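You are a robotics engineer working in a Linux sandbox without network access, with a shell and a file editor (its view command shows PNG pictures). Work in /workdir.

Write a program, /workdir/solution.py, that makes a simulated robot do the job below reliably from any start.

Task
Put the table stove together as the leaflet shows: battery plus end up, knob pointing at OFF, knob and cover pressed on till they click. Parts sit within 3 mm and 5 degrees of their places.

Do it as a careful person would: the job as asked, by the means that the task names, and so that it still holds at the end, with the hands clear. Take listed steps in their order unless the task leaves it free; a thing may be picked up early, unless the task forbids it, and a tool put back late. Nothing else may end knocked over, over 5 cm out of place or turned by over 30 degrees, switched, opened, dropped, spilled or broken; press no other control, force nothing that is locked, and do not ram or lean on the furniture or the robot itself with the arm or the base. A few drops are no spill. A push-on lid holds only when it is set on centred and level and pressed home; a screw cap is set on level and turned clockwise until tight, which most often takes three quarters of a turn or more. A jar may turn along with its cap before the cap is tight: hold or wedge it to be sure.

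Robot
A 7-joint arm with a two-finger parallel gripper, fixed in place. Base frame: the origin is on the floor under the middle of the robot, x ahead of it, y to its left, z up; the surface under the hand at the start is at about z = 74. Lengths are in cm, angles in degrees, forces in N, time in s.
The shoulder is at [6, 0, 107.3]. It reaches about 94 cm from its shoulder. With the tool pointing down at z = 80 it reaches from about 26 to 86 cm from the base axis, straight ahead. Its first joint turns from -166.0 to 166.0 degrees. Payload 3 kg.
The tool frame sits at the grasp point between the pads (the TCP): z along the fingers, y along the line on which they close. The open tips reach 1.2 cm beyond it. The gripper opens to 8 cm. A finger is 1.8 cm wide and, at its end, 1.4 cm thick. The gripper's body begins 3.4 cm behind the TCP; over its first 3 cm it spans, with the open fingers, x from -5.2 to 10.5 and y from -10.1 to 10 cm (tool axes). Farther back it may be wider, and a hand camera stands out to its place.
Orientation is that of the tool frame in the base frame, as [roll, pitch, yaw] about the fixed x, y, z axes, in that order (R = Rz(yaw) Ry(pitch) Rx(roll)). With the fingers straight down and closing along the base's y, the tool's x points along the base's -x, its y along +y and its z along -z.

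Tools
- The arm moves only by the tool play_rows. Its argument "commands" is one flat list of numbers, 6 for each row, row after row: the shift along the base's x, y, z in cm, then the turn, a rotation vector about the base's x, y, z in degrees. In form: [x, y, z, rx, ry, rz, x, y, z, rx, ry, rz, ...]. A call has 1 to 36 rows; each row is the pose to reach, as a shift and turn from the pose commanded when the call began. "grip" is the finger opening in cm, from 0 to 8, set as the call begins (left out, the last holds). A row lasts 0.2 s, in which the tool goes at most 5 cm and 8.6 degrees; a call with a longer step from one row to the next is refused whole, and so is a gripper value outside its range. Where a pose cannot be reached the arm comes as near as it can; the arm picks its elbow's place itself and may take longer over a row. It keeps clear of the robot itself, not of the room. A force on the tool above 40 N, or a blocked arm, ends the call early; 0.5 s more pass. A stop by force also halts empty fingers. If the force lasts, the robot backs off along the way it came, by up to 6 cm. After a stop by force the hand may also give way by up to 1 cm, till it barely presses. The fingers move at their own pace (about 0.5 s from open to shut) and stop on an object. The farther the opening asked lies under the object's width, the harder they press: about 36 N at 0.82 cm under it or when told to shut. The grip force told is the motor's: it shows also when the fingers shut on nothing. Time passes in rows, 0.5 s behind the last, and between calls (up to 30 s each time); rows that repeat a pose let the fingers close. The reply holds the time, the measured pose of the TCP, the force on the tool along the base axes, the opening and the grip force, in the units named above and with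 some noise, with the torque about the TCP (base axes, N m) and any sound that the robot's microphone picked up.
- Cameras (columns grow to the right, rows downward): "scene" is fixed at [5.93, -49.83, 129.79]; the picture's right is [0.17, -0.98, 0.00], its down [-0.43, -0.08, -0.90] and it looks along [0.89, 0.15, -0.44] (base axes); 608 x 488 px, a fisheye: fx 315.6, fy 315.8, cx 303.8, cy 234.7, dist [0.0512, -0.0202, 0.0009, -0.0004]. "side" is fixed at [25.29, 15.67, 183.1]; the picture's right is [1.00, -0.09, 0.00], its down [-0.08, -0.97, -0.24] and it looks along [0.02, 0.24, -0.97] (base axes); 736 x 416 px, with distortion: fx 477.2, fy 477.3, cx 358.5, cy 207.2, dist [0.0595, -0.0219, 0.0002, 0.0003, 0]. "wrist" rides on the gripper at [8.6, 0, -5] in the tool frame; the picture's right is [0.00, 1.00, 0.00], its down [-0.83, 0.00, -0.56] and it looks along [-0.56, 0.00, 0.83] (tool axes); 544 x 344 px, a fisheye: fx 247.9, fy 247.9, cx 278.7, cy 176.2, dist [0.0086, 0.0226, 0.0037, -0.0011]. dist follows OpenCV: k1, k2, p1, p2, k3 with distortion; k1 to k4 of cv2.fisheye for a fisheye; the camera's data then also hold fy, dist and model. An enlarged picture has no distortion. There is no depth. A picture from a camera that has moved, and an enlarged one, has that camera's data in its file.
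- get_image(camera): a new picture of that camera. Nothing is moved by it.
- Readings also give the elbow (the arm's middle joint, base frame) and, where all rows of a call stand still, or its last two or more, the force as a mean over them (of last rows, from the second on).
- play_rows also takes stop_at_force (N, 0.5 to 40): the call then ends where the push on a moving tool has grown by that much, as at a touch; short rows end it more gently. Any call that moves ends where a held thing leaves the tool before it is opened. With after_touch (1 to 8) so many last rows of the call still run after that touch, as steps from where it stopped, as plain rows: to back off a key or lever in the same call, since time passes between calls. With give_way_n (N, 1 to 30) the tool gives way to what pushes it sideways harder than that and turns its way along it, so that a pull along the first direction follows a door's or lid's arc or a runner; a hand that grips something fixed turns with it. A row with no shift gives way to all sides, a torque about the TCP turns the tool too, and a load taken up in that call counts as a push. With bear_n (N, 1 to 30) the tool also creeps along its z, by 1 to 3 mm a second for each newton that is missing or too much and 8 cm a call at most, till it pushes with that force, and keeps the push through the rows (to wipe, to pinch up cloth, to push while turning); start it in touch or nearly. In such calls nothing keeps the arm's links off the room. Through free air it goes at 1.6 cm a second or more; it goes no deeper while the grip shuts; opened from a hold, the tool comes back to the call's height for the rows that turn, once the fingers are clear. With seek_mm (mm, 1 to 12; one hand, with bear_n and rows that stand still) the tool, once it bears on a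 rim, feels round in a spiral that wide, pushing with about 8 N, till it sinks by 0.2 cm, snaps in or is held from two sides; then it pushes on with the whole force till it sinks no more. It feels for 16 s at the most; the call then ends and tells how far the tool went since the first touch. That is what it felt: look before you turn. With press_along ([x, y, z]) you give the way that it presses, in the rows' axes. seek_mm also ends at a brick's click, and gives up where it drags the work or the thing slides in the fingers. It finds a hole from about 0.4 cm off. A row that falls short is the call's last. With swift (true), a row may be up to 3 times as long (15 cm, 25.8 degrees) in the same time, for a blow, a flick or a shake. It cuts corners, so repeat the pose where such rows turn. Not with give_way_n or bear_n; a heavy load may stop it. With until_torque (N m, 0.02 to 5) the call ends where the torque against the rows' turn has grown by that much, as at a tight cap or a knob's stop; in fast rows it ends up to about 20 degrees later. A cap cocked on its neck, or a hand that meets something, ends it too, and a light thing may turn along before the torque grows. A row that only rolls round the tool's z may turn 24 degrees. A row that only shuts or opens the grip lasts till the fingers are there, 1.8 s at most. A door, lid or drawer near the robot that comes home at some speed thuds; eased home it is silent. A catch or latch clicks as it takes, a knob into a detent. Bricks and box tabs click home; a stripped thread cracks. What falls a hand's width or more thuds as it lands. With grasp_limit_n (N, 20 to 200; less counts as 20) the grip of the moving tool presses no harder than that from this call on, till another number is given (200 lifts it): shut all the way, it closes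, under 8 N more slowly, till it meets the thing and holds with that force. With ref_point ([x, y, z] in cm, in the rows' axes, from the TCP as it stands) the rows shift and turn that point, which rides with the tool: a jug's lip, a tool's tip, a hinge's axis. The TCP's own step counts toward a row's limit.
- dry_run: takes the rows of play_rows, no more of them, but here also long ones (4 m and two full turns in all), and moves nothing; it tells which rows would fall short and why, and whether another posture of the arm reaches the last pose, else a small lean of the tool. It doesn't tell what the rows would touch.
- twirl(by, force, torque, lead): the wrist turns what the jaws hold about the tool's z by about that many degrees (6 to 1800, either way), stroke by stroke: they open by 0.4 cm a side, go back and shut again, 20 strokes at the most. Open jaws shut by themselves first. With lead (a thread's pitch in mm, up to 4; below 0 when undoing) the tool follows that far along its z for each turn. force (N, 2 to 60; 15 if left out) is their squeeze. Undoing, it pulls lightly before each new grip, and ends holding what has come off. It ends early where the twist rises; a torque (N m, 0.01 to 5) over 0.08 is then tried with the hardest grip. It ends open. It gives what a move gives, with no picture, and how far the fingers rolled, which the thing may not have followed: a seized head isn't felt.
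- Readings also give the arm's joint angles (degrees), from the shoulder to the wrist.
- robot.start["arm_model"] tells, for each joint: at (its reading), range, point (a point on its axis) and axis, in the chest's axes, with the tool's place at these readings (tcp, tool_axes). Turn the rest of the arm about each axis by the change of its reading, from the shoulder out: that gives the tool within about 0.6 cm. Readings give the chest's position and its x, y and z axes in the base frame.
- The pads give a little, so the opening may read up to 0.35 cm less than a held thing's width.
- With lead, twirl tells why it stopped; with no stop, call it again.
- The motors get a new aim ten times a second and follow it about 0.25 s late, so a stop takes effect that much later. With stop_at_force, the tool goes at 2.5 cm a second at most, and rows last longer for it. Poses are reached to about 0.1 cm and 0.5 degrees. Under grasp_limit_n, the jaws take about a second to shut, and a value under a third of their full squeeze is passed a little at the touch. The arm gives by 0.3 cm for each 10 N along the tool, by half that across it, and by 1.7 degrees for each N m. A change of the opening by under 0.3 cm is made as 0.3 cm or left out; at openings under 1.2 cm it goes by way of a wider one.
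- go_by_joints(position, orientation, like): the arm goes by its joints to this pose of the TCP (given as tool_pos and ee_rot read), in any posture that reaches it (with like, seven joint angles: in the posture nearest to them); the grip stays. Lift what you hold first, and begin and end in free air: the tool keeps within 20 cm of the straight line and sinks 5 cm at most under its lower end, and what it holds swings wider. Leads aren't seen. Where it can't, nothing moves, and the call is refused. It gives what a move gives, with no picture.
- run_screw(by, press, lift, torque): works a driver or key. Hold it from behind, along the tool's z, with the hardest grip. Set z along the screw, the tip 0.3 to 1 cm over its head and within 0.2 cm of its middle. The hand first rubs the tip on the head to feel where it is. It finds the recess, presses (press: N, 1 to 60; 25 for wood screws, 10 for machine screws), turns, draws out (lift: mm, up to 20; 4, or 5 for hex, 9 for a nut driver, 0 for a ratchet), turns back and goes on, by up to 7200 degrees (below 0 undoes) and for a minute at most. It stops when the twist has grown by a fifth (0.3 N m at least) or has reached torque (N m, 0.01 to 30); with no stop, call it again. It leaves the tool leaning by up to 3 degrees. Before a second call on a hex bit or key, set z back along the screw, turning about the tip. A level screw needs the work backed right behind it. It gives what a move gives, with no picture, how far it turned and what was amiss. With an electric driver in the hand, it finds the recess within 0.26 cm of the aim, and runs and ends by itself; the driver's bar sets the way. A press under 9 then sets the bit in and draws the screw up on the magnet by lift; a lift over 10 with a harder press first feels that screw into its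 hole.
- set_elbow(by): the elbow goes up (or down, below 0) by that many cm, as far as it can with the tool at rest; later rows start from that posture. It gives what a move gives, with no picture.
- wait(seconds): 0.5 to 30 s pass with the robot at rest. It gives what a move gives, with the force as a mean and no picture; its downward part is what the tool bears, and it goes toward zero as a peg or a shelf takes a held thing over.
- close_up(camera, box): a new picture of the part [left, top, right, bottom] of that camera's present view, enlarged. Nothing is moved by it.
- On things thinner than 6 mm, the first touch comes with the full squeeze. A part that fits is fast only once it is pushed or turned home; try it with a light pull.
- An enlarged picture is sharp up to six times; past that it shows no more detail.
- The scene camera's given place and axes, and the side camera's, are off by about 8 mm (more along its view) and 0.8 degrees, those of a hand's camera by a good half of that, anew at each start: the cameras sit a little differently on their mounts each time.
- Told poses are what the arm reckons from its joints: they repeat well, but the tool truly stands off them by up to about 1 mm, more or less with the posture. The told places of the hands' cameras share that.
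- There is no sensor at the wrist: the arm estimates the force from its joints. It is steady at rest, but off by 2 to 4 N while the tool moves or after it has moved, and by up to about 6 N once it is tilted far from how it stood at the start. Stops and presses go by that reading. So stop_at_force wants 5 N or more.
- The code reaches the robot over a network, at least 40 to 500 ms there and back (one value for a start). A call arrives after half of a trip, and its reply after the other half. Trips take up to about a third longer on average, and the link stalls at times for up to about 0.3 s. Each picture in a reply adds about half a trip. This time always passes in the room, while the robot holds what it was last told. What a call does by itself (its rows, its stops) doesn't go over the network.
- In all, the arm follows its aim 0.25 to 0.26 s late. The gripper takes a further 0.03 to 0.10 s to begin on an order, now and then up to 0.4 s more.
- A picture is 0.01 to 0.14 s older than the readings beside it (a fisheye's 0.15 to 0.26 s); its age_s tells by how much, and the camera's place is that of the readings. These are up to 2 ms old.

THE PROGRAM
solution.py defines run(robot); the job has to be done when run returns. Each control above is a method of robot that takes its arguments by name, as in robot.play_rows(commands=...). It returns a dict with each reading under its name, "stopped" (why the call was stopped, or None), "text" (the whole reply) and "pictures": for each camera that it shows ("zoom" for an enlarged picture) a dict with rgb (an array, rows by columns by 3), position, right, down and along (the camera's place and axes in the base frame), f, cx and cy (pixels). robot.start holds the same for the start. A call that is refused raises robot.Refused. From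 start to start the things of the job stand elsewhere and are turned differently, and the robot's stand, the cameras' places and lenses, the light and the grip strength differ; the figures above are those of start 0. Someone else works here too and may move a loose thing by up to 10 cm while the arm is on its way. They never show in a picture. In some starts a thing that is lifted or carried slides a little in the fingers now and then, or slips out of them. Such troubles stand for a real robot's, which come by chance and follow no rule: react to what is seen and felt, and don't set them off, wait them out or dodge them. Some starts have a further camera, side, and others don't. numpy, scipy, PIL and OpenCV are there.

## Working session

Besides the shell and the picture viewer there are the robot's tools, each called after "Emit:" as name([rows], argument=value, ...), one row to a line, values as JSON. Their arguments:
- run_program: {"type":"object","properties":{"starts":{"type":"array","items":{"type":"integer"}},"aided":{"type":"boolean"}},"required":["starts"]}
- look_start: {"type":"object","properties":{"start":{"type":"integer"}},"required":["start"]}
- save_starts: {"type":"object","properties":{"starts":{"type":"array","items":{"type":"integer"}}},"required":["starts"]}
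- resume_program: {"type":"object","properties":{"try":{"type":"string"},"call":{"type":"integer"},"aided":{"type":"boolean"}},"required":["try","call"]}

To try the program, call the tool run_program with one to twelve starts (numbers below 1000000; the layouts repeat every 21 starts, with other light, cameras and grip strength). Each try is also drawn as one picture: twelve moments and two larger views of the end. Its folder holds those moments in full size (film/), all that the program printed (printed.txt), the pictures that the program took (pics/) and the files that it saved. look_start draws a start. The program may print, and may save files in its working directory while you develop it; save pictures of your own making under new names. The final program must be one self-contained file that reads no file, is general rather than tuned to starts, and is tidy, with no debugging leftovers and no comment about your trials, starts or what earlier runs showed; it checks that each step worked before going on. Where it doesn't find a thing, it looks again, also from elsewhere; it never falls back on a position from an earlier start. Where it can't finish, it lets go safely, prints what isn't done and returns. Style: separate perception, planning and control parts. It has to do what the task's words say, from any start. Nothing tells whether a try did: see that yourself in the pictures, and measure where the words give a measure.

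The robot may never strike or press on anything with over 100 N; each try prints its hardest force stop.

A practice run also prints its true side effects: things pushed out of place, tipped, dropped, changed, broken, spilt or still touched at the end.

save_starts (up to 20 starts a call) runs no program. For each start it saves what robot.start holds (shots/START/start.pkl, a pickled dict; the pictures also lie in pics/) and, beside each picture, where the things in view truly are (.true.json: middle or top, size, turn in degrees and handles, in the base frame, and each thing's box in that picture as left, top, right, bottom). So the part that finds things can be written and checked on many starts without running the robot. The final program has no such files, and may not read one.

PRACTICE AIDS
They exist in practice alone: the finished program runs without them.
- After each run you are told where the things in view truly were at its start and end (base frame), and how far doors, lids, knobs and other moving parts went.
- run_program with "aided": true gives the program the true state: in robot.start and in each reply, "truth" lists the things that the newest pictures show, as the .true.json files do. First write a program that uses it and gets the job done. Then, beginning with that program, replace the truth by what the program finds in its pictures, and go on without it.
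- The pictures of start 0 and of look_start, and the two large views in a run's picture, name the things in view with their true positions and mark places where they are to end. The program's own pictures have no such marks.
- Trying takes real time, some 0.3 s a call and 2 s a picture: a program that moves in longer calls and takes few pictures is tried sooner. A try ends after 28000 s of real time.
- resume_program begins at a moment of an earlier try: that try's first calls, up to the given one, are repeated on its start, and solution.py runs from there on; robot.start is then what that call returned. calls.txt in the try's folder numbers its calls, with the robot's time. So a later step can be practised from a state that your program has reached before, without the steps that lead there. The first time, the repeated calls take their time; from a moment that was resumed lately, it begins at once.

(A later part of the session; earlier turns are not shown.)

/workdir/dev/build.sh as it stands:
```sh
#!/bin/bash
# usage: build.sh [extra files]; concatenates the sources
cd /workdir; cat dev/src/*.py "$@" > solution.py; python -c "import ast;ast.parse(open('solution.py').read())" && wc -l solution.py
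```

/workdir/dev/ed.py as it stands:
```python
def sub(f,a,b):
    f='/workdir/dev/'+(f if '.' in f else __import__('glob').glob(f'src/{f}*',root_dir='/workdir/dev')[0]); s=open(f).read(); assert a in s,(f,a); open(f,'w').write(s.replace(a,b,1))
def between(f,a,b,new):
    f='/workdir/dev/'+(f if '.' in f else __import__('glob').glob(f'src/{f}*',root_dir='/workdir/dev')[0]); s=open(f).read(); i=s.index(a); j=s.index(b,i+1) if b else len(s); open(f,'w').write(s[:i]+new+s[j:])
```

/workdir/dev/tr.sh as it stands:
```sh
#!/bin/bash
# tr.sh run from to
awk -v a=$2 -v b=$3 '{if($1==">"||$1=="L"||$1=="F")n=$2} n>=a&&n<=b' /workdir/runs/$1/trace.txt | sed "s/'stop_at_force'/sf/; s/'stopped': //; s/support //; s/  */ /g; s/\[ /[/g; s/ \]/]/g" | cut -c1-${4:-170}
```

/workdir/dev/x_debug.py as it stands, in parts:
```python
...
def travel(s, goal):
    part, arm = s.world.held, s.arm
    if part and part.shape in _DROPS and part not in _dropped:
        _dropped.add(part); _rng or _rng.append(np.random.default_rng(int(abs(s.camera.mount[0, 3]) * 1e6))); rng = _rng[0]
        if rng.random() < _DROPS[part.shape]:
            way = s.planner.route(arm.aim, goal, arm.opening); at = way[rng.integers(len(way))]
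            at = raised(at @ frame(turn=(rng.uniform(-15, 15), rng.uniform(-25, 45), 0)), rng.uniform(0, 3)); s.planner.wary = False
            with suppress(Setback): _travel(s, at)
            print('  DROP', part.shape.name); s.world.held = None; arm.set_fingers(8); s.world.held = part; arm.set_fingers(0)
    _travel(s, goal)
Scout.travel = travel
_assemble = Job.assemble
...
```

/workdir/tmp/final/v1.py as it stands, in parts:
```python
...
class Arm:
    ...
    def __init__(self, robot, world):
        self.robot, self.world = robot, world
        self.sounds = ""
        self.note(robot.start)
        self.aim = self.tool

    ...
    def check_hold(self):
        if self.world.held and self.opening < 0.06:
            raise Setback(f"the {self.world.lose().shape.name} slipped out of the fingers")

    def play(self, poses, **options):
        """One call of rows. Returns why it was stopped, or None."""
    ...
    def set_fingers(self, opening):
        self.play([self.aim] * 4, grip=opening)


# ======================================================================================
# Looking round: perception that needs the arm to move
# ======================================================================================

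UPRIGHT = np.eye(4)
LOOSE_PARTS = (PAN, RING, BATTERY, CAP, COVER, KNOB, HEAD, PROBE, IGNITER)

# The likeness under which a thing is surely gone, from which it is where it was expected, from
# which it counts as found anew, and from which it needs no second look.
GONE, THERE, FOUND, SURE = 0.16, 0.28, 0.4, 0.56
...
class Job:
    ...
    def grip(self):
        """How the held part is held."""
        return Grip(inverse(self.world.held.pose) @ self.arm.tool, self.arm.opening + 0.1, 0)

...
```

Emit:
run_program(starts=[105,106,107,108,109,110,111,112,113,114,115], aided=false)

```text
start 105: the program ran to its end; ended at 1086 s after 545 calls; force stops 0; side effects: none; picture: runs/053_start105/film.png
truly, at the start (base frame, cm): table stove middle [31.5, 39.6, 77.5], turned -52.0 degrees; igniter middle [40.1, 20.7, 76.2], turned 52.0 degrees; flame probe middle [63.6, 33.1, 76.4], turned -123.0 degrees; burner head middle [5.0, 50.9, 76.3], turned 6.0 degrees; flame ring middle [4.3, 68.2, 74.7], turned 175.0 degrees; centre cap middle [51.3, 7.6, 75.2], turned -39.0 degrees; drip pan middle [18.7, 63.3, 75.0], turned -43.0 degrees; support fin middle [54.7, 29.9, 78.7], turned 45.0 degrees; support fin middle [58.3, 26.3, 78.7], turned 45.0 degrees; support fin middle [61.8, 22.8, 78.7], turned 45.0 degrees; support fin middle [65.4, 19.3, 78.7], turned 45.0 degrees; battery middle [15.5, 83.0, 77.1], turned -170.0 degrees; battery cover middle [45.3, 18.4, 75.4], turned 140.0 degrees; stove knob middle [40.2, 13.5, 75.4], turned -111.0 degrees; parts stand middle [58.2, 22.7, 75.2], turned -45.0 degrees; leaflet middle [63.8, 57.0, 87.3], turned -49.0 degrees
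truly, at the end (base frame, cm): table stove middle [31.5, 39.6, 77.5], turned -52.0 degrees; igniter middle [29.8, 45.0, 81.6], turned 164.0 degrees; flame probe middle [32.0, 42.3, 81.8], turned -176.0 degrees; burner head middle [28.2, 41.5, 81.7], turned -58.0 degrees; flame ring middle [28.2, 41.5, 83.4], turned 138.0 degrees; centre cap middle [28.3, 41.6, 84.0], turned 14.0 degrees; drip pan middle [28.3, 41.7, 80.0], turned -110.0 degrees; support fin middle [35.7, 40.7, 82.7], turned -8.0 degrees; support fin middle [29.3, 49.1, 82.7], turned 83.0 degrees; support fin middle [20.8, 42.5, 82.7], turned 173.0 degrees; support fin middle [27.3, 34.2, 82.7], turned -97.0 degrees; battery middle [41.8, 33.6, 78.3], turned 167.0 degrees; battery cover middle [41.9, 33.5, 80.5], turned 134.0 degrees; stove knob middle [32.7, 26.4, 80.6], turned -53.0 degrees; leaflet middle [63.8, 57.0, 87.3], turned -49.0 degrees
Trying again: the burner head is not where it was.
The stove is put together.

start 106: the program ran to its end; ended at 1280 s after 662 calls; force stops 0; side effects: none; picture: runs/053_start106/film.png
truly, at the start (base frame, cm): table stove middle [48.5, 54.1, 77.5], turned -46.0 degrees; igniter middle [70.2, 49.9, 76.2], turned 173.0 degrees; flame probe middle [73.6, 17.7, 76.4], turned 160.0 degrees; burner head middle [40.2, 37.6, 76.3], turned 137.0 degrees; flame ring middle [16.0, 85.2, 74.7], turned -103.0 degrees; centre cap middle [51.1, 28.5, 75.2], turned 14.0 degrees; drip pan middle [25.4, 73.8, 75.0], turned -126.0 degrees; support fin middle [68.3, 41.5, 78.7], turned 44.0 degrees; support fin middle [71.8, 37.9, 78.7], turned 44.0 degrees; support fin middle [75.2, 34.3, 78.7], turned 44.0 degrees; support fin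 middle [78.7, 30.7, 78.7], turned 44.0 degrees; battery middle [8.1, 65.5, 77.1], turned -64.0 degrees; battery cover middle [64.7, 13.3, 75.4], turned 84.0 degrees; stove knob middle [54.1, 23.3, 75.4], turned -61.0 degrees
truly, at the end (base frame, cm): table stove middle [48.5, 54.1, 77.5], turned -46.0 degrees; igniter middle [46.3, 59.2, 81.6], turned 97.0 degrees; flame probe middle [48.7, 56.7, 81.8], turned 128.0 degrees; burner head middle [45.2, 55.7, 81.7], turned 136.0 degrees; flame ring middle [45.2, 55.7, 83.4], turned 76.0 degrees; centre cap middle [45.2, 55.8, 84.0], turned 27.0 degrees; drip pan middle [45.1, 55.7, 80.0], turned -172.0 degrees; support fin middle [52.6, 55.5, 82.7], turned -1.0 degrees; support fin middle [45.3, 63.2, 82.7], turned 89.0 degrees; support fin middle [37.6, 55.8, 82.7], turned 179.0 degrees; support fin middle [45.0, 48.2, 82.7], turned -91.0 degrees; battery middle [59.5, 49.2, 78.3], turned -80.0 degrees; battery cover middle [59.5, 49.2, 80.5], turned 143.0 degrees; stove knob middle [51.2, 41.1, 80.6], turned -45.0 degrees; leaflet middle [66.9, 76.8, 87.3], turned -38.0 degrees; parts stand middle [71.5, 34.2, 75.2], turned -46.0 degrees
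Trying again: the support fin slipped out of the fingers.
The stove is put together.

start 107: the program ran to its end; ended at 1051 s after 580 calls; force stops 0; side effects: none; picture: runs/053_start107/film.png
truly, at the start (base frame, cm): table stove middle [38.0, 38.0, 77.5], turned -45.0 degrees; igniter middle [48.2, 12.6, 76.2], turned -118.0 degrees; flame probe middle [55.0, 44.0, 76.4], turned -125.0 degrees; burner head middle [14.8, 47.8, 76.3], turned 19.0 degrees; flame ring middle [3.9, 54.4, 74.7], turned 163.0 degrees; centre cap middle [73.7, 13.4, 75.2], turned 55.0 degrees; drip pan middle [24.7, 59.2, 75.0], turned -45.0 degrees; support fin middle [57.4, 26.9, 78.7], turned 44.0 degrees; support fin middle [60.9, 23.3, 78.7], turned 44.0 degrees; support fin middle [64.3, 19.8, 78.7], turned 44.0 degrees; support fin middle [67.8, 16.2, 78.7], turned 44.0 degrees; battery middle [22.0, 73.9, 77.1], turned -98.0 degrees; battery cover middle [54.7, 8.7, 75.4], turned -141.0 degrees; stove knob middle [43.5, 16.1, 75.4], turned -2.0 degrees; parts stand middle [60.7, 19.7, 75.2], turned -46.0 degrees
truly, at the end (base frame, cm): table stove middle [38.0, 38.0, 77.5], turned -45.0 degrees; igniter middle [35.7, 43.1, 81.6], turned -43.0 degrees; flame probe middle [38.2, 40.7, 81.8], turned -170.0 degrees; burner head middle [34.6, 39.6, 81.7], turned -19.0 degrees; flame ring middle [34.6, 39.6, 83.4], turned 133.0 degrees; centre cap middle [34.6, 39.6, 84.0], turned -5.0 degrees; drip pan middle [34.7, 39.6, 80.0], turned -90.0 degrees; support fin middle [42.1, 39.6, 82.7], turned 0.0 degrees; support fin middle [34.6, 47.1, 82.7], turned 90.0 degrees; support fin middle [27.1, 39.6, 82.7], turned 180.0 degrees; support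 fin middle [34.6, 32.1, 82.7], turned -90.0 degrees; battery middle [49.1, 33.3, 78.3], turned -112.0 degrees; battery cover middle [49.1, 33.3, 80.5], turned -81.0 degrees; stove knob middle [40.9, 25.1, 80.6], turned -45.0 degrees; leaflet middle [64.7, 56.5, 87.3], turned -53.0 degrees; parts stand middle [60.7, 19.7, 75.2], turned -46.0 degrees
Trying again: the burner head is not where it was.
The stove is put together.

start 108: the program ran to its end; ended at 1045 s after 579 calls; force stops 0; side effects: none; picture: runs/053_start108/film.png
truly, at the start (base frame, cm): table stove middle [37.8, 38.4, 77.5], turned -52.0 degrees; igniter middle [62.4, 14.3, 77.2], turned -31.0 degrees; flame probe middle [50.3, 6.2, 76.4], turned -41.0 degrees; burner head middle [15.9, 46.0, 76.3], turned -41.0 degrees; flame ring middle [9.3, 51.2, 74.7], turned 116.0 degrees; centre cap middle [68.7, 32.4, 75.2], turned -122.0 degrees; drip pan middle [17.7, 65.0, 75.0], turned 152.0 degrees; support fin middle [57.2, 28.1, 78.7], turned 45.0 degrees; support fin middle [60.7, 24.6, 78.7], turned 45.0 degrees; support fin middle [64.3, 21.1, 78.7], turned 45.0 degrees; support fin middle [67.8, 17.5, 78.7], turned 45.0 degrees; battery middle [1.6, 69.5, 77.1], turned -173.0 degrees; battery cover middle [55.3, 4.2, 75.4], turned 131.0 degrees; stove knob middle [51.5, 13.0, 75.4], turned 119.0 degrees
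truly, at the end (base frame, cm): table stove middle [37.8, 38.4, 77.5], turned -52.0 degrees; igniter middle [36.1, 43.7, 81.6], turned 7.0 degrees; flame probe middle [38.3, 41.0, 81.8], turned -63.0 degrees; burner head middle [34.6, 40.4, 81.7], turned -123.0 degrees; flame ring middle [34.6, 40.3, 83.4], turned 80.0 degrees; centre cap middle [34.6, 40.4, 84.0], turned 79.0 degrees; drip pan middle [34.6, 40.3, 80.0], turned 84.0 degrees; support fin middle [42.1, 39.4, 82.7], turned -7.0 degrees; support fin middle [35.5, 47.8, 82.7], turned 83.0 degrees; support fin middle [27.2, 41.2, 82.7], turned 173.0 degrees; support fin middle [33.7, 32.9, 82.7], turned -97.0 degrees; battery middle [48.3, 32.3, 78.3], turned 148.0 degrees; battery cover middle [48.3, 32.4, 80.5], turned -176.0 degrees; stove knob middle [39.2, 25.2, 80.6], turned -52.0 degrees; leaflet middle [57.6, 57.8, 87.3], turned -46.0 degrees
Trying again: the support fin slipped out of the fingers.
Trying again: the parts stand is not where it was.
The stove is put together.

start 109: the program ran to its end; ended at 1672 s after 766 calls; force stops 0; side effects: none; picture: runs/053_start109/film.png
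truly, at the start (base frame, cm): table stove middle [38.5, 36.9, 77.5], turned -45.0 degrees; igniter middle [47.7, 4.9, 76.2], turned -174.0 degrees; flame probe middle [64.5, 5.7, 76.4], turned 19.0 degrees; burner head middle [15.0, 41.5, 76.3], turned 121.0 degrees; flame ring middle [7.2, 53.0, 74.7], turned 117.0 degrees; centre cap middle [70.9, 10.1, 75.2], turned -60.0 degrees; drip pan middle [20.5, 63.5, 75.0], turned 25.0 degrees; support fin middle [56.0, 27.3, 78.7], turned 45.0 degrees; support fin middle [59.5, 23.7, 78.7], turned 45.0 degrees; support fin middle [63.0, 20.1, 78.7], turned 45.0 degrees; support fin middle [66.5, 16.6, 78.7], turned 45.0 degrees; battery middle [-0.2, 63.5, 77.1], turned 108.0 degrees; battery cover middle [55.1, 2.2, 75.4], turned 162.0 degrees; stove knob middle [48.4, 11.4, 75.4], turned -167.0 degrees; parts stand middle [59.3, 20.0, 75.2], turned -45.0 degrees
truly, at the end (base frame, cm): table stove middle [38.5, 36.9, 77.5], turned -45.0 degrees; igniter middle [36.2, 42.1, 81.6], turned -114.0 degrees; flame probe middle [38.7, 39.6, 81.8], turned -81.0 degrees; burner head middle [35.0, 38.4, 81.7], turned 62.0 degrees; flame ring middle [35.0, 38.4, 83.4], turned 88.0 degrees; centre cap middle [35.0, 38.5, 84.0], turned -90.0 degrees; drip pan middle [35.1, 38.5, 80.0], turned -35.0 degrees; support fin middle [42.6, 38.5, 82.7], turned 0.0 degrees; support fin middle [35.0, 45.9, 82.7], turned 90.0 degrees; support fin middle [27.6, 38.4, 82.7], turned -180.0 degrees; support fin middle [35.1, 30.9, 82.7], turned -90.0 degrees; battery middle [49.6, 32.2, 78.3], turned 82.0 degrees; battery cover middle [49.6, 32.2, 80.5], turned -138.0 degrees; stove knob middle [41.4, 24.0, 80.6], turned -45.0 degrees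; leaflet middle [55.6, 66.0, 87.3], turned -28.0 degrees; parts stand middle [59.6, 20.3, 75.2], turned -47.0 degrees
Trying again: the flame probe slipped out of the fingers.
Trying again: the flame probe had to be drawn into the open.
Trying again: the support fin slipped out of the fingers.
The stove is put together.

start 110: the program ran to its end; ended at 966 s after 554 calls; force stops 0; side effects: none; picture: runs/053_start110/film.png
truly, at the start (base frame, cm): table stove middle [46.9, 48.0, 77.5], turned -47.0 degrees; igniter middle [43.2, 29.2, 76.2], turned 3.0 degrees; flame probe middle [85.1, 29.9, 76.4], turned -88.0 degrees; burner head middle [20.1, 52.7, 76.3], turned -59.0 degrees; flame ring middle [8.0, 67.2, 74.7], turned -97.0 degrees; centre cap middle [65.3, 24.0, 76.2], turned -2.0 degrees; drip pan middle [29.1, 71.2, 75.0], turned 18.0 degrees; support fin middle [63.9, 36.5, 78.7], turned 52.0 degrees; support fin middle [67.8, 33.4, 78.7], turned 52.0 degrees; support fin middle [71.7, 30.3, 78.7], turned 52.0 degrees; support fin middle [75.6, 27.2, 78.7], turned 52.0 degrees; battery middle [31.3, 40.1, 77.1], turned -163.0 degrees; battery cover middle [67.2, 8.2, 75.4], turned -31.0 degrees; stove knob middle [51.6, 21.7, 75.4], turned 34.0 degrees; parts stand middle [68.1, 29.7, 75.2], turned -38.0 degrees
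truly, at the end (base frame, cm): table stove middle [46.9, 48.0, 77.5], turned -47.0 degrees; igniter middle [44.8, 53.2, 81.6], turned 31.0 degrees; flame probe middle [47.3, 50.6, 81.8], turned 1.0 degrees; burner head middle [43.6, 49.7, 81.7], turned -120.0 degrees; flame ring middle [43.6, 49.7, 83.4], turned -128.0 degrees; centre cap middle [43.7, 49.8, 84.0], turned 12.0 degrees; drip pan middle [43.6, 49.7, 80.0], turned -29.0 degrees; support fin middle [51.1, 49.4, 82.7], turned -2.0 degrees; support fin middle [43.8, 57.2, 82.7], turned 88.0 degrees; support fin middle [36.1, 49.9, 82.7], turned 178.0 degrees; support fin middle [43.3, 42.2, 82.7], turned -92.0 degrees; battery middle [57.9, 43.0, 78.3], turned -119.0 degrees; battery cover middle [57.9, 42.9, 80.5], turned 28.0 degrees; stove knob middle [49.4, 35.0, 80.6], turned -47.0 degrees; leaflet middle [74.6, 60.4, 87.3], turned -57.0 degrees; parts stand middle [68.1, 29.7, 75.2], turned -38.0 degrees
The stove is put together.

start 111: the program ran to its end; ended at 1201 s after 669 calls; force stops 0; side effects: none; picture: runs/053_start111/film.png
truly, at the start (base frame, cm): table stove middle [41.6, 42.7, 77.5], turned -47.0 degrees; igniter middle [42.3, 19.3, 76.2], turned -123.0 degrees; flame probe middle [70.1, 9.9, 76.4], turned 58.0 degrees; burner head middle [22.9, 56.3, 76.3], turned 2.0 degrees; flame ring middle [12.0, 63.0, 74.7], turned -118.0 degrees; centre cap middle [65.0, 41.4, 75.2], turned -50.0 degrees; drip pan middle [29.7, 71.1, 75.0], turned -38.0 degrees; support fin middle [61.7, 31.3, 78.7], turned 45.0 degrees; support fin middle [65.2, 27.7, 78.7], turned 45.0 degrees; support fin middle [68.7, 24.2, 78.7], turned 45.0 degrees; support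 fin middle [72.3, 20.6, 78.7], turned 45.0 degrees; battery middle [10.0, 75.4, 77.1], turned 107.0 degrees; battery cover middle [58.6, 3.7, 75.4], turned 136.0 degrees; stove knob middle [51.3, 13.9, 75.4], turned 145.0 degrees; parts stand middle [65.1, 24.0, 75.2], turned -45.0 degrees
truly, at the end (base frame, cm): table stove middle [41.6, 42.7, 77.5], turned -47.0 degrees; igniter middle [39.5, 47.9, 81.6], turned -111.0 degrees; flame probe middle [41.8, 45.3, 81.8], turned 10.0 degrees; burner head middle [38.2, 44.5, 81.7], turned -92.0 degrees; flame ring middle [38.2, 44.4, 83.4], turned -152.0 degrees; centre cap middle [38.2, 44.5, 84.0], turned -24.0 degrees; drip pan middle [38.2, 44.5, 80.0], turned -100.0 degrees; support fin middle [45.7, 44.1, 82.7], turned -2.0 degrees; support fin middle [38.6, 51.9, 82.7], turned 88.0 degrees; support fin middle [30.8, 44.7, 82.7], turned 178.0 degrees; support fin middle [37.9, 36.9, 82.7], turned -92.0 degrees; battery middle [52.5, 37.5, 78.3], turned 90.0 degrees; battery cover middle [52.4, 37.5, 80.5], turned -151.0 degrees; stove knob middle [43.9, 29.6, 80.6], turned -48.0 degrees; leaflet middle [70.3, 58.4, 87.3], turned -54.0 degrees; parts stand middle [67.1, 27.9, 75.2], turned -63.0 degrees
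Trying again: the support fin slipped out of the fingers.
Trying again: the parts stand is not where it was.
Trying again: the support fin slipped out of the fingers.
Trying again: the parts stand is not where it was.
Trying again: the arm did not get through (stopped in row 15: the force on the tool changed by as much as was asked; the commanded pose now lies on the row's line, as far along as the tool got).
The stove is put together.

start 112: the program ran to its end; ended at 1205 s after 627 calls; force stops 0; side effects: none; picture: runs/053_start112/film.png
truly, at the start (base frame, cm): table stove middle [47.8, -0.6, 77.5], turned -3.0 degrees; igniter middle [38.0, -41.6, 76.2], turned -152.0 degrees; flame probe middle [39.7, -32.1, 76.4], turned -164.0 degrees; burner head middle [40.3, 44.1, 76.3], turned 111.0 degrees; flame ring middle [49.9, 42.2, 74.7], turned -53.0 degrees; centre cap middle [55.8, -41.2, 75.2], turned -48.0 degrees; drip pan middle [56.6, 27.3, 75.0], turned -101.0 degrees; support fin middle [56.3, -18.1, 78.7], turned 1.0 degrees; support fin middle [56.4, -23.1, 78.7], turned 1.0 degrees; support fin middle [56.5, -28.1, 78.7], turned 1.0 degrees; support fin middle [56.6, -33.1, 78.7], turned 1.0 degrees; battery middle [34.8, 16.5, 77.1], turned -30.0 degrees; battery cover middle [31.5, -27.3, 75.4], turned 138.0 degrees; stove knob middle [41.3, -18.8, 75.4], turned 87.0 degrees; parts stand middle [53.8, -25.7, 75.2], turned -89.0 degrees
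truly, at the end (base frame, cm): table stove middle [47.8, -0.6, 77.5], turned -3.0 degrees; igniter middle [42.6, 1.7, 81.6], turned -110.0 degrees; flame probe middle [46.2, 1.5, 81.8], turned -107.0 degrees; burner head middle [44.2, -1.7, 81.7], turned -44.0 degrees; flame ring middle [44.3, -1.7, 83.4], turned -116.0 degrees; centre cap middle [44.3, -1.7, 84.0], turned 23.0 degrees; drip pan middle [44.3, -1.7, 80.0], turned -59.0 degrees; support fin middle [49.9, 3.3, 82.7], turned 42.0 degrees; support fin middle [39.2, 3.9, 82.7], turned 132.0 degrees; support fin middle [38.7, -6.7, 82.7], turned -138.0 degrees; support fin middle [49.3, -7.3, 82.7], turned -48.0 degrees; battery middle [59.2, 3.3, 78.3], turned -115.0 degrees; battery cover middle [59.2, 3.3, 80.5], turned -150.0 degrees; stove knob middle [58.6, -8.3, 80.6], turned -3.0 degrees; parts stand middle [53.8, -25.7, 75.2], turned -89.0 degrees; leaflet middle [80.9, 6.4, 87.3], turned -87.0 degrees
Trying again: the battery slipped out of the fingers.
The stove is put together.

start 113: the program ran to its end; ended at 1045 s after 547 calls; force stops 0; side effects: none; picture: runs/053_start113/film.png
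truly, at the start (base frame, cm): table stove middle [53.0, 8.3, 77.5], turned -93.0 degrees; igniter middle [63.7, -19.6, 76.2], turned 63.0 degrees; flame probe middle [33.6, -29.5, 76.4], turned -97.0 degrees; burner head middle [47.0, 52.8, 76.3], turned -61.0 degrees; flame ring middle [59.2, 39.8, 74.7], turned 94.0 degrees; centre cap middle [41.3, -10.3, 75.2], turned 179.0 degrees; drip pan middle [44.6, 36.4, 75.0], turned 99.0 degrees; support fin middle [55.7, -11.5, 78.7], turned 0.0 degrees; support fin middle [55.7, -16.5, 78.7], turned 0.0 degrees; support fin middle [55.7, -21.5, 78.7], turned 0.0 degrees; support fin middle [55.7, -26.5, 78.7], turned 0.0 degrees; battery middle [64.6, 31.4, 77.1], turned -86.0 degrees; battery cover middle [39.1, -25.7, 75.4], turned 12.0 degrees; stove knob middle [33.9, -18.2, 75.4], turned 29.0 degrees; parts stand middle [53.0, -19.0, 75.2], turned -90.0 degrees
truly, at the end (base frame, cm): table stove middle [53.0, 8.3, 77.5], turned -93.0 degrees; igniter middle [55.2, 13.4, 81.6], turned 105.0 degrees; flame probe middle [55.0, 9.9, 81.8], turned -129.0 degrees; burner head middle [51.9, 11.8, 81.7], turned 180.0 degrees; flame ring middle [51.8, 11.8, 83.4], turned 46.0 degrees; centre cap middle [51.9, 11.8, 84.0], turned -109.0 degrees; drip pan middle [51.8, 11.8, 80.0], turned 24.0 degrees; support fin middle [57.0, 6.2, 82.7], turned -48.0 degrees; support fin middle [57.5, 16.8, 82.7], turned 42.0 degrees; support fin middle [46.8, 17.4, 82.7], turned 132.0 degrees; support fin middle [46.3, 6.8, 82.7], turned -138.0 degrees; battery middle [57.0, -3.2, 78.3], turned -59.0 degrees; battery cover middle [57.0, -3.1, 80.5], turned 83.0 degrees; stove knob middle [45.4, -2.6, 80.6], turned -93.0 degrees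; leaflet middle [81.0, 5.0, 87.3], turned -80.0 degrees; parts stand middle [53.0, -19.0, 75.2], turned -90.0 degrees
Trying again: the burner head is not where it was.
The stove is put together.

start 114: the program ran to its end; ended at 1195 s after 599 calls; force stops 0; side effects: none; picture: runs/053_start114/film.png
truly, at the start (base frame, cm): table stove middle [30.0, 42.7, 77.5], turned -44.0 degrees; igniter middle [45.4, 24.0, 76.2], turned -27.0 degrees; flame probe middle [55.2, 33.2, 77.4], turned -46.0 degrees; burner head middle [21.1, 66.4, 76.3], turned 66.0 degrees; flame ring middle [2.3, 53.6, 74.7], turned 85.0 degrees; centre cap middle [51.4, 8.2, 75.2], turned -118.0 degrees; drip pan middle [14.1, 78.4, 75.0], turned 38.0 degrees; support fin middle [53.2, 35.4, 78.7], turned 47.0 degrees; support fin middle [56.9, 32.0, 78.7], turned 47.0 degrees; support fin middle [60.6, 28.6, 78.7], turned 47.0 degrees; support fin middle [64.2, 25.2, 78.7], turned 47.0 degrees; battery middle [-2.2, 64.5, 77.1], turned 88.0 degrees; battery cover middle [49.0, 15.2, 75.4], turned 39.0 degrees; stove knob middle [39.8, 18.1, 75.4], turned 151.0 degrees; parts stand middle [56.9, 28.3, 75.2], turned -43.0 degrees
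truly, at the end (base frame, cm): table stove middle [30.0, 42.7, 77.5], turned -44.0 degrees; igniter middle [27.6, 47.9, 81.6], turned 18.0 degrees; flame probe middle [30.2, 45.3, 81.8], turned -105.0 degrees; burner head middle [26.6, 44.3, 81.7], turned 38.0 degrees; flame ring middle [26.6, 44.3, 83.4], turned 56.0 degrees; centre cap middle [26.6, 44.4, 84.0], turned -87.0 degrees; drip pan middle [26.6, 44.3, 80.0], turned -18.0 degrees; support fin middle [34.1, 44.4, 82.7], turned 1.0 degrees; support fin middle [26.6, 51.7, 82.7], turned 91.0 degrees; support fin middle [19.2, 44.1, 82.7], turned -179.0 degrees; support fin middle [26.7, 36.7, 82.7], turned -89.0 degrees; battery middle [41.2, 38.2, 78.3], turned 59.0 degrees; battery cover middle [41.2, 38.2, 80.5], turned 84.0 degrees; stove knob middle [33.2, 29.8, 80.6], turned -44.0 degrees; leaflet middle [53.7, 66.4, 87.3], turned -50.0 degrees
The stove is put together.

start 115: the program ran to its end; ended at 969 s after 546 calls; force stops 0; side effects: none; picture: runs/053_start115/film.png
truly, at the start (base frame, cm): table stove middle [38.0, 38.0, 77.5], turned -45.0 degrees; igniter middle [40.1, 14.5, 76.2], turned 56.0 degrees; flame probe middle [47.4, 19.1, 76.4], turned -148.0 degrees; burner head middle [11.9, 43.7, 76.3], turned 78.0 degrees; flame ring middle [18.0, 50.9, 74.7], turned 109.0 degrees; centre cap middle [58.6, 23.7, 76.2], turned 22.0 degrees; drip pan middle [20.1, 71.1, 75.0], turned 129.0 degrees; support fin middle [61.9, 29.6, 78.7], turned 42.0 degrees; support fin middle [65.3, 25.9, 78.7], turned 42.0 degrees; support fin middle [68.6, 22.2, 78.7], turned 42.0 degrees; support fin middle [72.0, 18.5, 78.7], turned 42.0 degrees; battery middle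 [25.8, 58.5, 77.1], turned 117.0 degrees; battery cover middle [61.0, 7.8, 75.4], turned 46.0 degrees; stove knob middle [34.9, 16.9, 75.4], turned 102.0 degrees; parts stand middle [65.0, 22.2, 75.2], turned -48.0 degrees
truly, at the end (base frame, cm): table stove middle [38.0, 38.0, 77.5], turned -45.0 degrees; igniter middle [35.7, 43.2, 81.6], turned 146.0 degrees; flame probe middle [38.2, 40.7, 81.8], turned 93.0 degrees; burner head middle [34.7, 39.6, 81.7], turned 3.0 degrees; flame ring middle [34.6, 39.6, 83.4], turned 20.0 degrees; centre cap middle [34.7, 39.7, 84.0], turned 97.0 degrees; drip pan middle [34.7, 39.7, 80.0], turned 72.0 degrees; support fin middle [42.2, 39.6, 82.7], turned 0.0 degrees; support fin middle [34.7, 47.1, 82.7], turned 90.0 degrees; support fin middle [27.2, 39.6, 82.7], turned 180.0 degrees; support fin middle [34.7, 32.1, 82.7], turned -90.0 degrees; battery middle [49.2, 33.3, 78.3], turned 117.0 degrees; battery cover middle [49.1, 33.3, 80.5], turned 106.0 degrees; stove knob middle [40.9, 25.1, 80.6], turned -45.0 degrees; leaflet middle [62.1, 59.7, 87.3], turned -44.0 degrees
The stove is put together.
```

View /workdir/runs/053_start111/film.png

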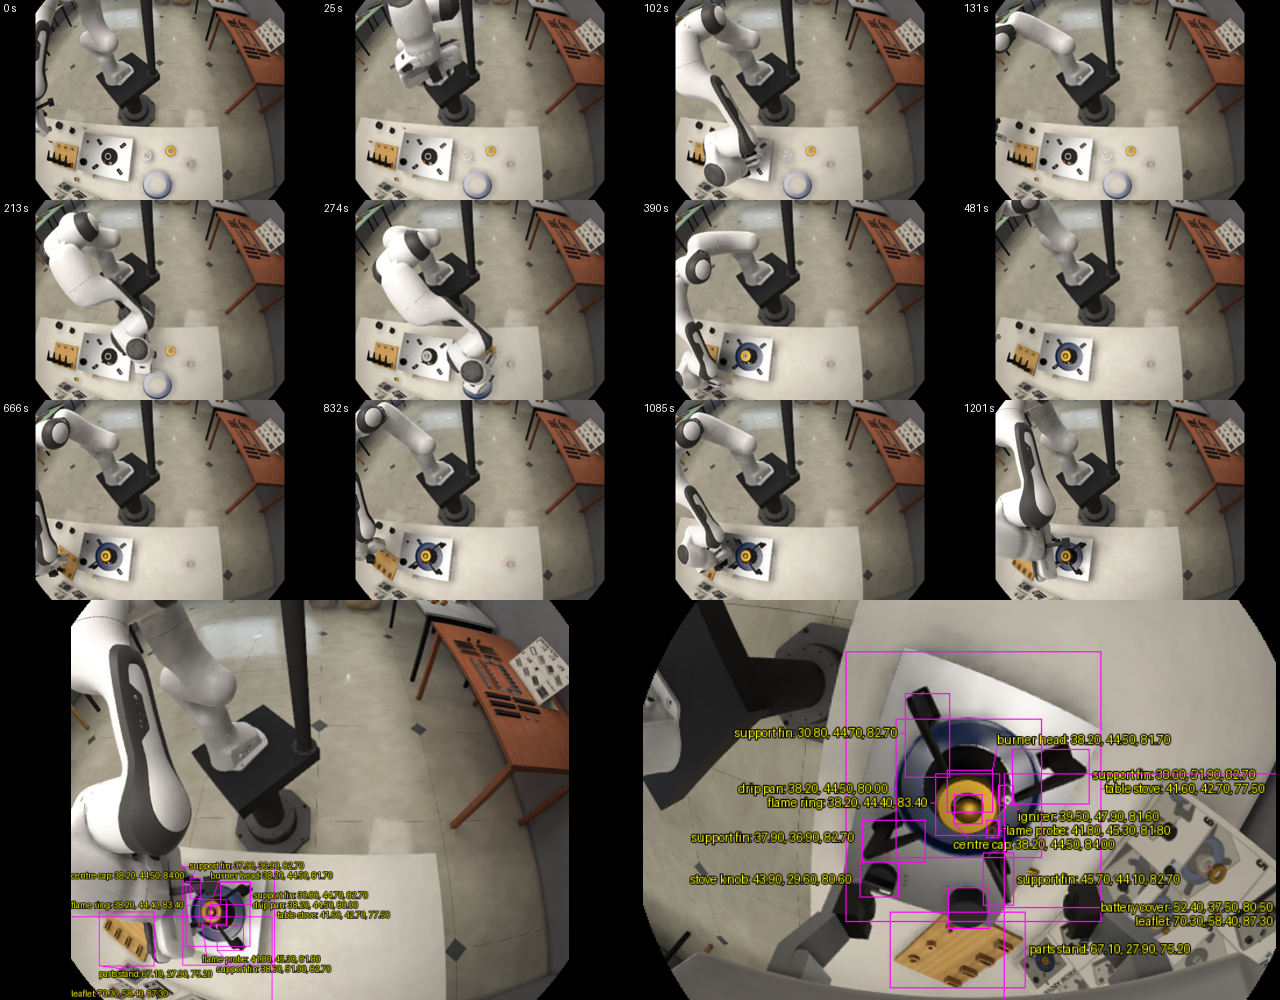

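```bash
cd /workdir/dev; ./tr.sh 052_start97 364 396 210; sed -n 1,3p ../runs/053_start111/calls.txt; ls ../runs/053_start111/pics | wc -l
```

```text
 L 365 look_at fin 0.93 [0.05 -0.01 0.05] [0.2 -0.1 -0.2] err [0.04 -0.05 -0.06] yaw 55.0 tilt 0 0.1
 L 365 look_at fin 0.93 [-0.03 -0. -0.01] [0. -0.4 0.] err [0.05 -0.05 -0.05] yaw 55.0 tilt 0 0.5
 L 365 look_at fin 0.93 [-0.03 -0. -0.01] [0. -0.3 0.] err [0.05 -0.05 -0.05] yaw 55.0 tilt 0 0.5
 > 366 t=705 n=20 {sf: 8} [69.92 35.03 81.73] F [0. 1.1 1.] w 8.0 0.0 
 L 368 look_at fin 0.85 [-0.01 -0.01 -0.03] [0. -0.1 0.1] err [0.03 -0.05 -0.03] yaw 55.0 tilt 0 0.2
 L 368 look_at fin 0.86 [-0.07 0.02 -0.01] [-0.2 -0.8 -0.4] err [0.07 -0.07 -0.03] yaw 55.0 tilt 0 1.0
 L 368 look_at fin 0.86 [-0.06 0.01 -0.01] [-0.2 -0.7 -0.4] err [0.06 -0.07 -0.03] yaw 55.0 tilt 0 0.9
 > 369 t=708 n=4 {'grip': 0} [69.91 35.03 81.73] F [0. 1. 1.] w 6.56 32.2 
 > 370 t=710 n=7 [69.87 35.01 83.35] F [0.2 1.1 1.1] w 0.0 19.7 {'row 6: the held thing left the tool; the commanded pose is now the measured one'}
Trying again: the fin slipped out of the fingers.
 > 371 t=712 n=7 [69.88 35. 87.34] F [0.2 0.4 -0.2] w 0.0 19.9 
 > 372 t=714 n=5 [69.88 35. 87.34] F [0.1 0.4 -0.3] w 0.0 19.3 
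 > 373 t=716 n=4 {'grip': 8} [69.88 35. 87.34] F [0.1 0.3 -0.3] w 7.94 0.0 
 > 374 t=721 n=22 [71.1 34.84 87.32] F [0.2 0.1 2.2] w 7.94 0.1 
 > 375 t=724 n=11 [71.45 34.78 92.83] F [0.7 0. -0.6] w 7.94 0.0 
 > 378 t=731 n=22 [69.18 35.92 92.8] F [0.7 0.5 0.5] w 7.94 0.1 
 > 379 t=732 n=3 [69.19 35.91 92.79] F [0.8 0.5 0.5] w 7.94 0.0 
 L 381 fit_base parts stand 0.09 [0.22 0.01 0.07] [0.1 -0. -0.7] err [-1.89 -2.81 -0.12] yaw -35.0 tilt 0 0.0
Trying again: the parts stand is not where it was.
 > 382 t=736 n=5 [69.17 35.91 94.01] F [0.6 0.6 -0.4] w 7.94 0.0 
 > 383 t=740 n=15 [56.72 33.88 106.92] F [1.2 -0.1 -0.1] w 7.94 0.1 
 > 386 t=746 n=19 [63.14 44.78 106.92] F [-0.2 1.3 0.2] w 7.94 0.1 
 L 388 find_base parts stand 0.75 [0.02 -0. 0.] [-0. 0. 0.] err [-0.06 -0.07 -0.] yaw -35.0 tilt 0 0.0
 > 389 t=755 n=22 [68.37 40.97 92.86] F [0.1 0.9 0.3] w 7.94 0.1 
 > 390 t=759 n=20 [73.39 37.45 92.96] F [-0.2 1.5 -0.5] w 7.94 0.0 
 > 393 t=766 n=22 [71.14 38.5 92.93] F [0.4 1.3 1.] w 7.94 0.1 
 > 394 t=768 n=3 [71.13 38.48 92.93] F [0.4 1.2 0.6] w 7.94 0.1 
 L 396 fit_base parts stand 0.61 [-0.01 -0.05 0.06] [-0. -0. 0.1] err [-0.02 -0.04 -0.06] yaw -35.0 tilt 0 0.1
 L 396 on_seats fin 0.91 [0.07 -0.08 -0.03] [0.8 0.5 0.2] err [0.06 -0.05 -0.1] yaw 55.0 tilt 10 9.3
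 G fin cost 0.0 w 6.6 open 8.0 roll 64 pitch 0 (0.9s)
1 2.6 s play_rows
2 2.7 s close_up
3 3.8 s wait
470
```

```bash
cd /workdir/dev && grep -h -B1 "held thing left" ../runs/04[5-9]*/trace.txt ../runs/052*/trace.txt | grep "^ >" | sed -E 's/.*\] w ([0-9.]+) ([0-9.]+)(.*left the tool)?.*/\1\/\2\3/; s/ \{.*/ LEFT;/' | tr '\n' ' ' | cut -c1-1500; echo; python - <<'E'
from ed import *
sub('70','''        self.sounds = ""
''','''        self.sounds, self.least_hold = "", 0.0
''')
sub('70','if self.world.held and self.opening < 0.06:','if self.world.held and self.opening < self.least_hold:')
sub('70','''        self.play([self.aim] * 4, grip=opening)
''','''        self.play([self.aim] * 4, grip=opening)

    def squeeze(self, width):
        """Grips with full force; tells whether the fingers met something of about that width.

        They are not told to shut all the way, or they would sweep a part aside that has slipped.
        """
        opening = max(width - 1.2, 0.0)
        self.set_fingers(opening)
        self.least_hold = opening + (0.25 if opening else 0.06)
        return self.opening >= self.least_hold and abs(self.opening + 0.1 - width) <= 0.45
''')
sub('90','''            arm.set_fingers(0)
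            if arm.opening < 0.06 or abs(arm.opening + 0.1 - grip.width) > 0.45:
''','''            if not arm.squeeze(grip.width):
''')
E
cd .. && dev/build.sh dev/x_debug.py dev/x_opt.py
```

```text
0.0/27.9 LEFT; 0.0/32.5 LEFT; 6.54/44.1 0.0/34.0 LEFT; 6.55/36.2 0.0/28.0 LEFT; 1.3/0.1 LEFT; 0.22/0.1 LEFT; 0.94/40.1 0.0/31.3 LEFT; 0.0/23.2 LEFT; 6.54/44.3 0.0/34.3 LEFT; 0.0/25.4 LEFT; 6.55/33.7 0.0/24.9 LEFT; 0.0/24.6 LEFT; 0.0/24.2 LEFT; 0.0/26.5 LEFT; 0.0/24.7 LEFT; 6.55/31.9 0.0/25.2 LEFT; 6.55/31.9 0.0/24.7 LEFT; 5.33/34.1 2.68/34.0 LEFT; 3.2/34.2 0.0/26.6 LEFT; 0.0/25.2 LEFT; 1.7/0.0 LEFT; 0.0/20.9 LEFT; 2.24/41.6 0.0/30.3 LEFT; 0.0/24.9 LEFT; 6.54/39.2 0.0/30.6 LEFT; 0.0/30.1 LEFT; 0.0/30.1 LEFT; 0.0/18.6 LEFT; 6.56/32.2 0.0/19.7 LEFT; 0.0/23.9 LEFT; 0.0/22.2 LEFT; 0.0/20.7 LEFT; 0.0/25.2 LEFT; 

2595 solution.py
```

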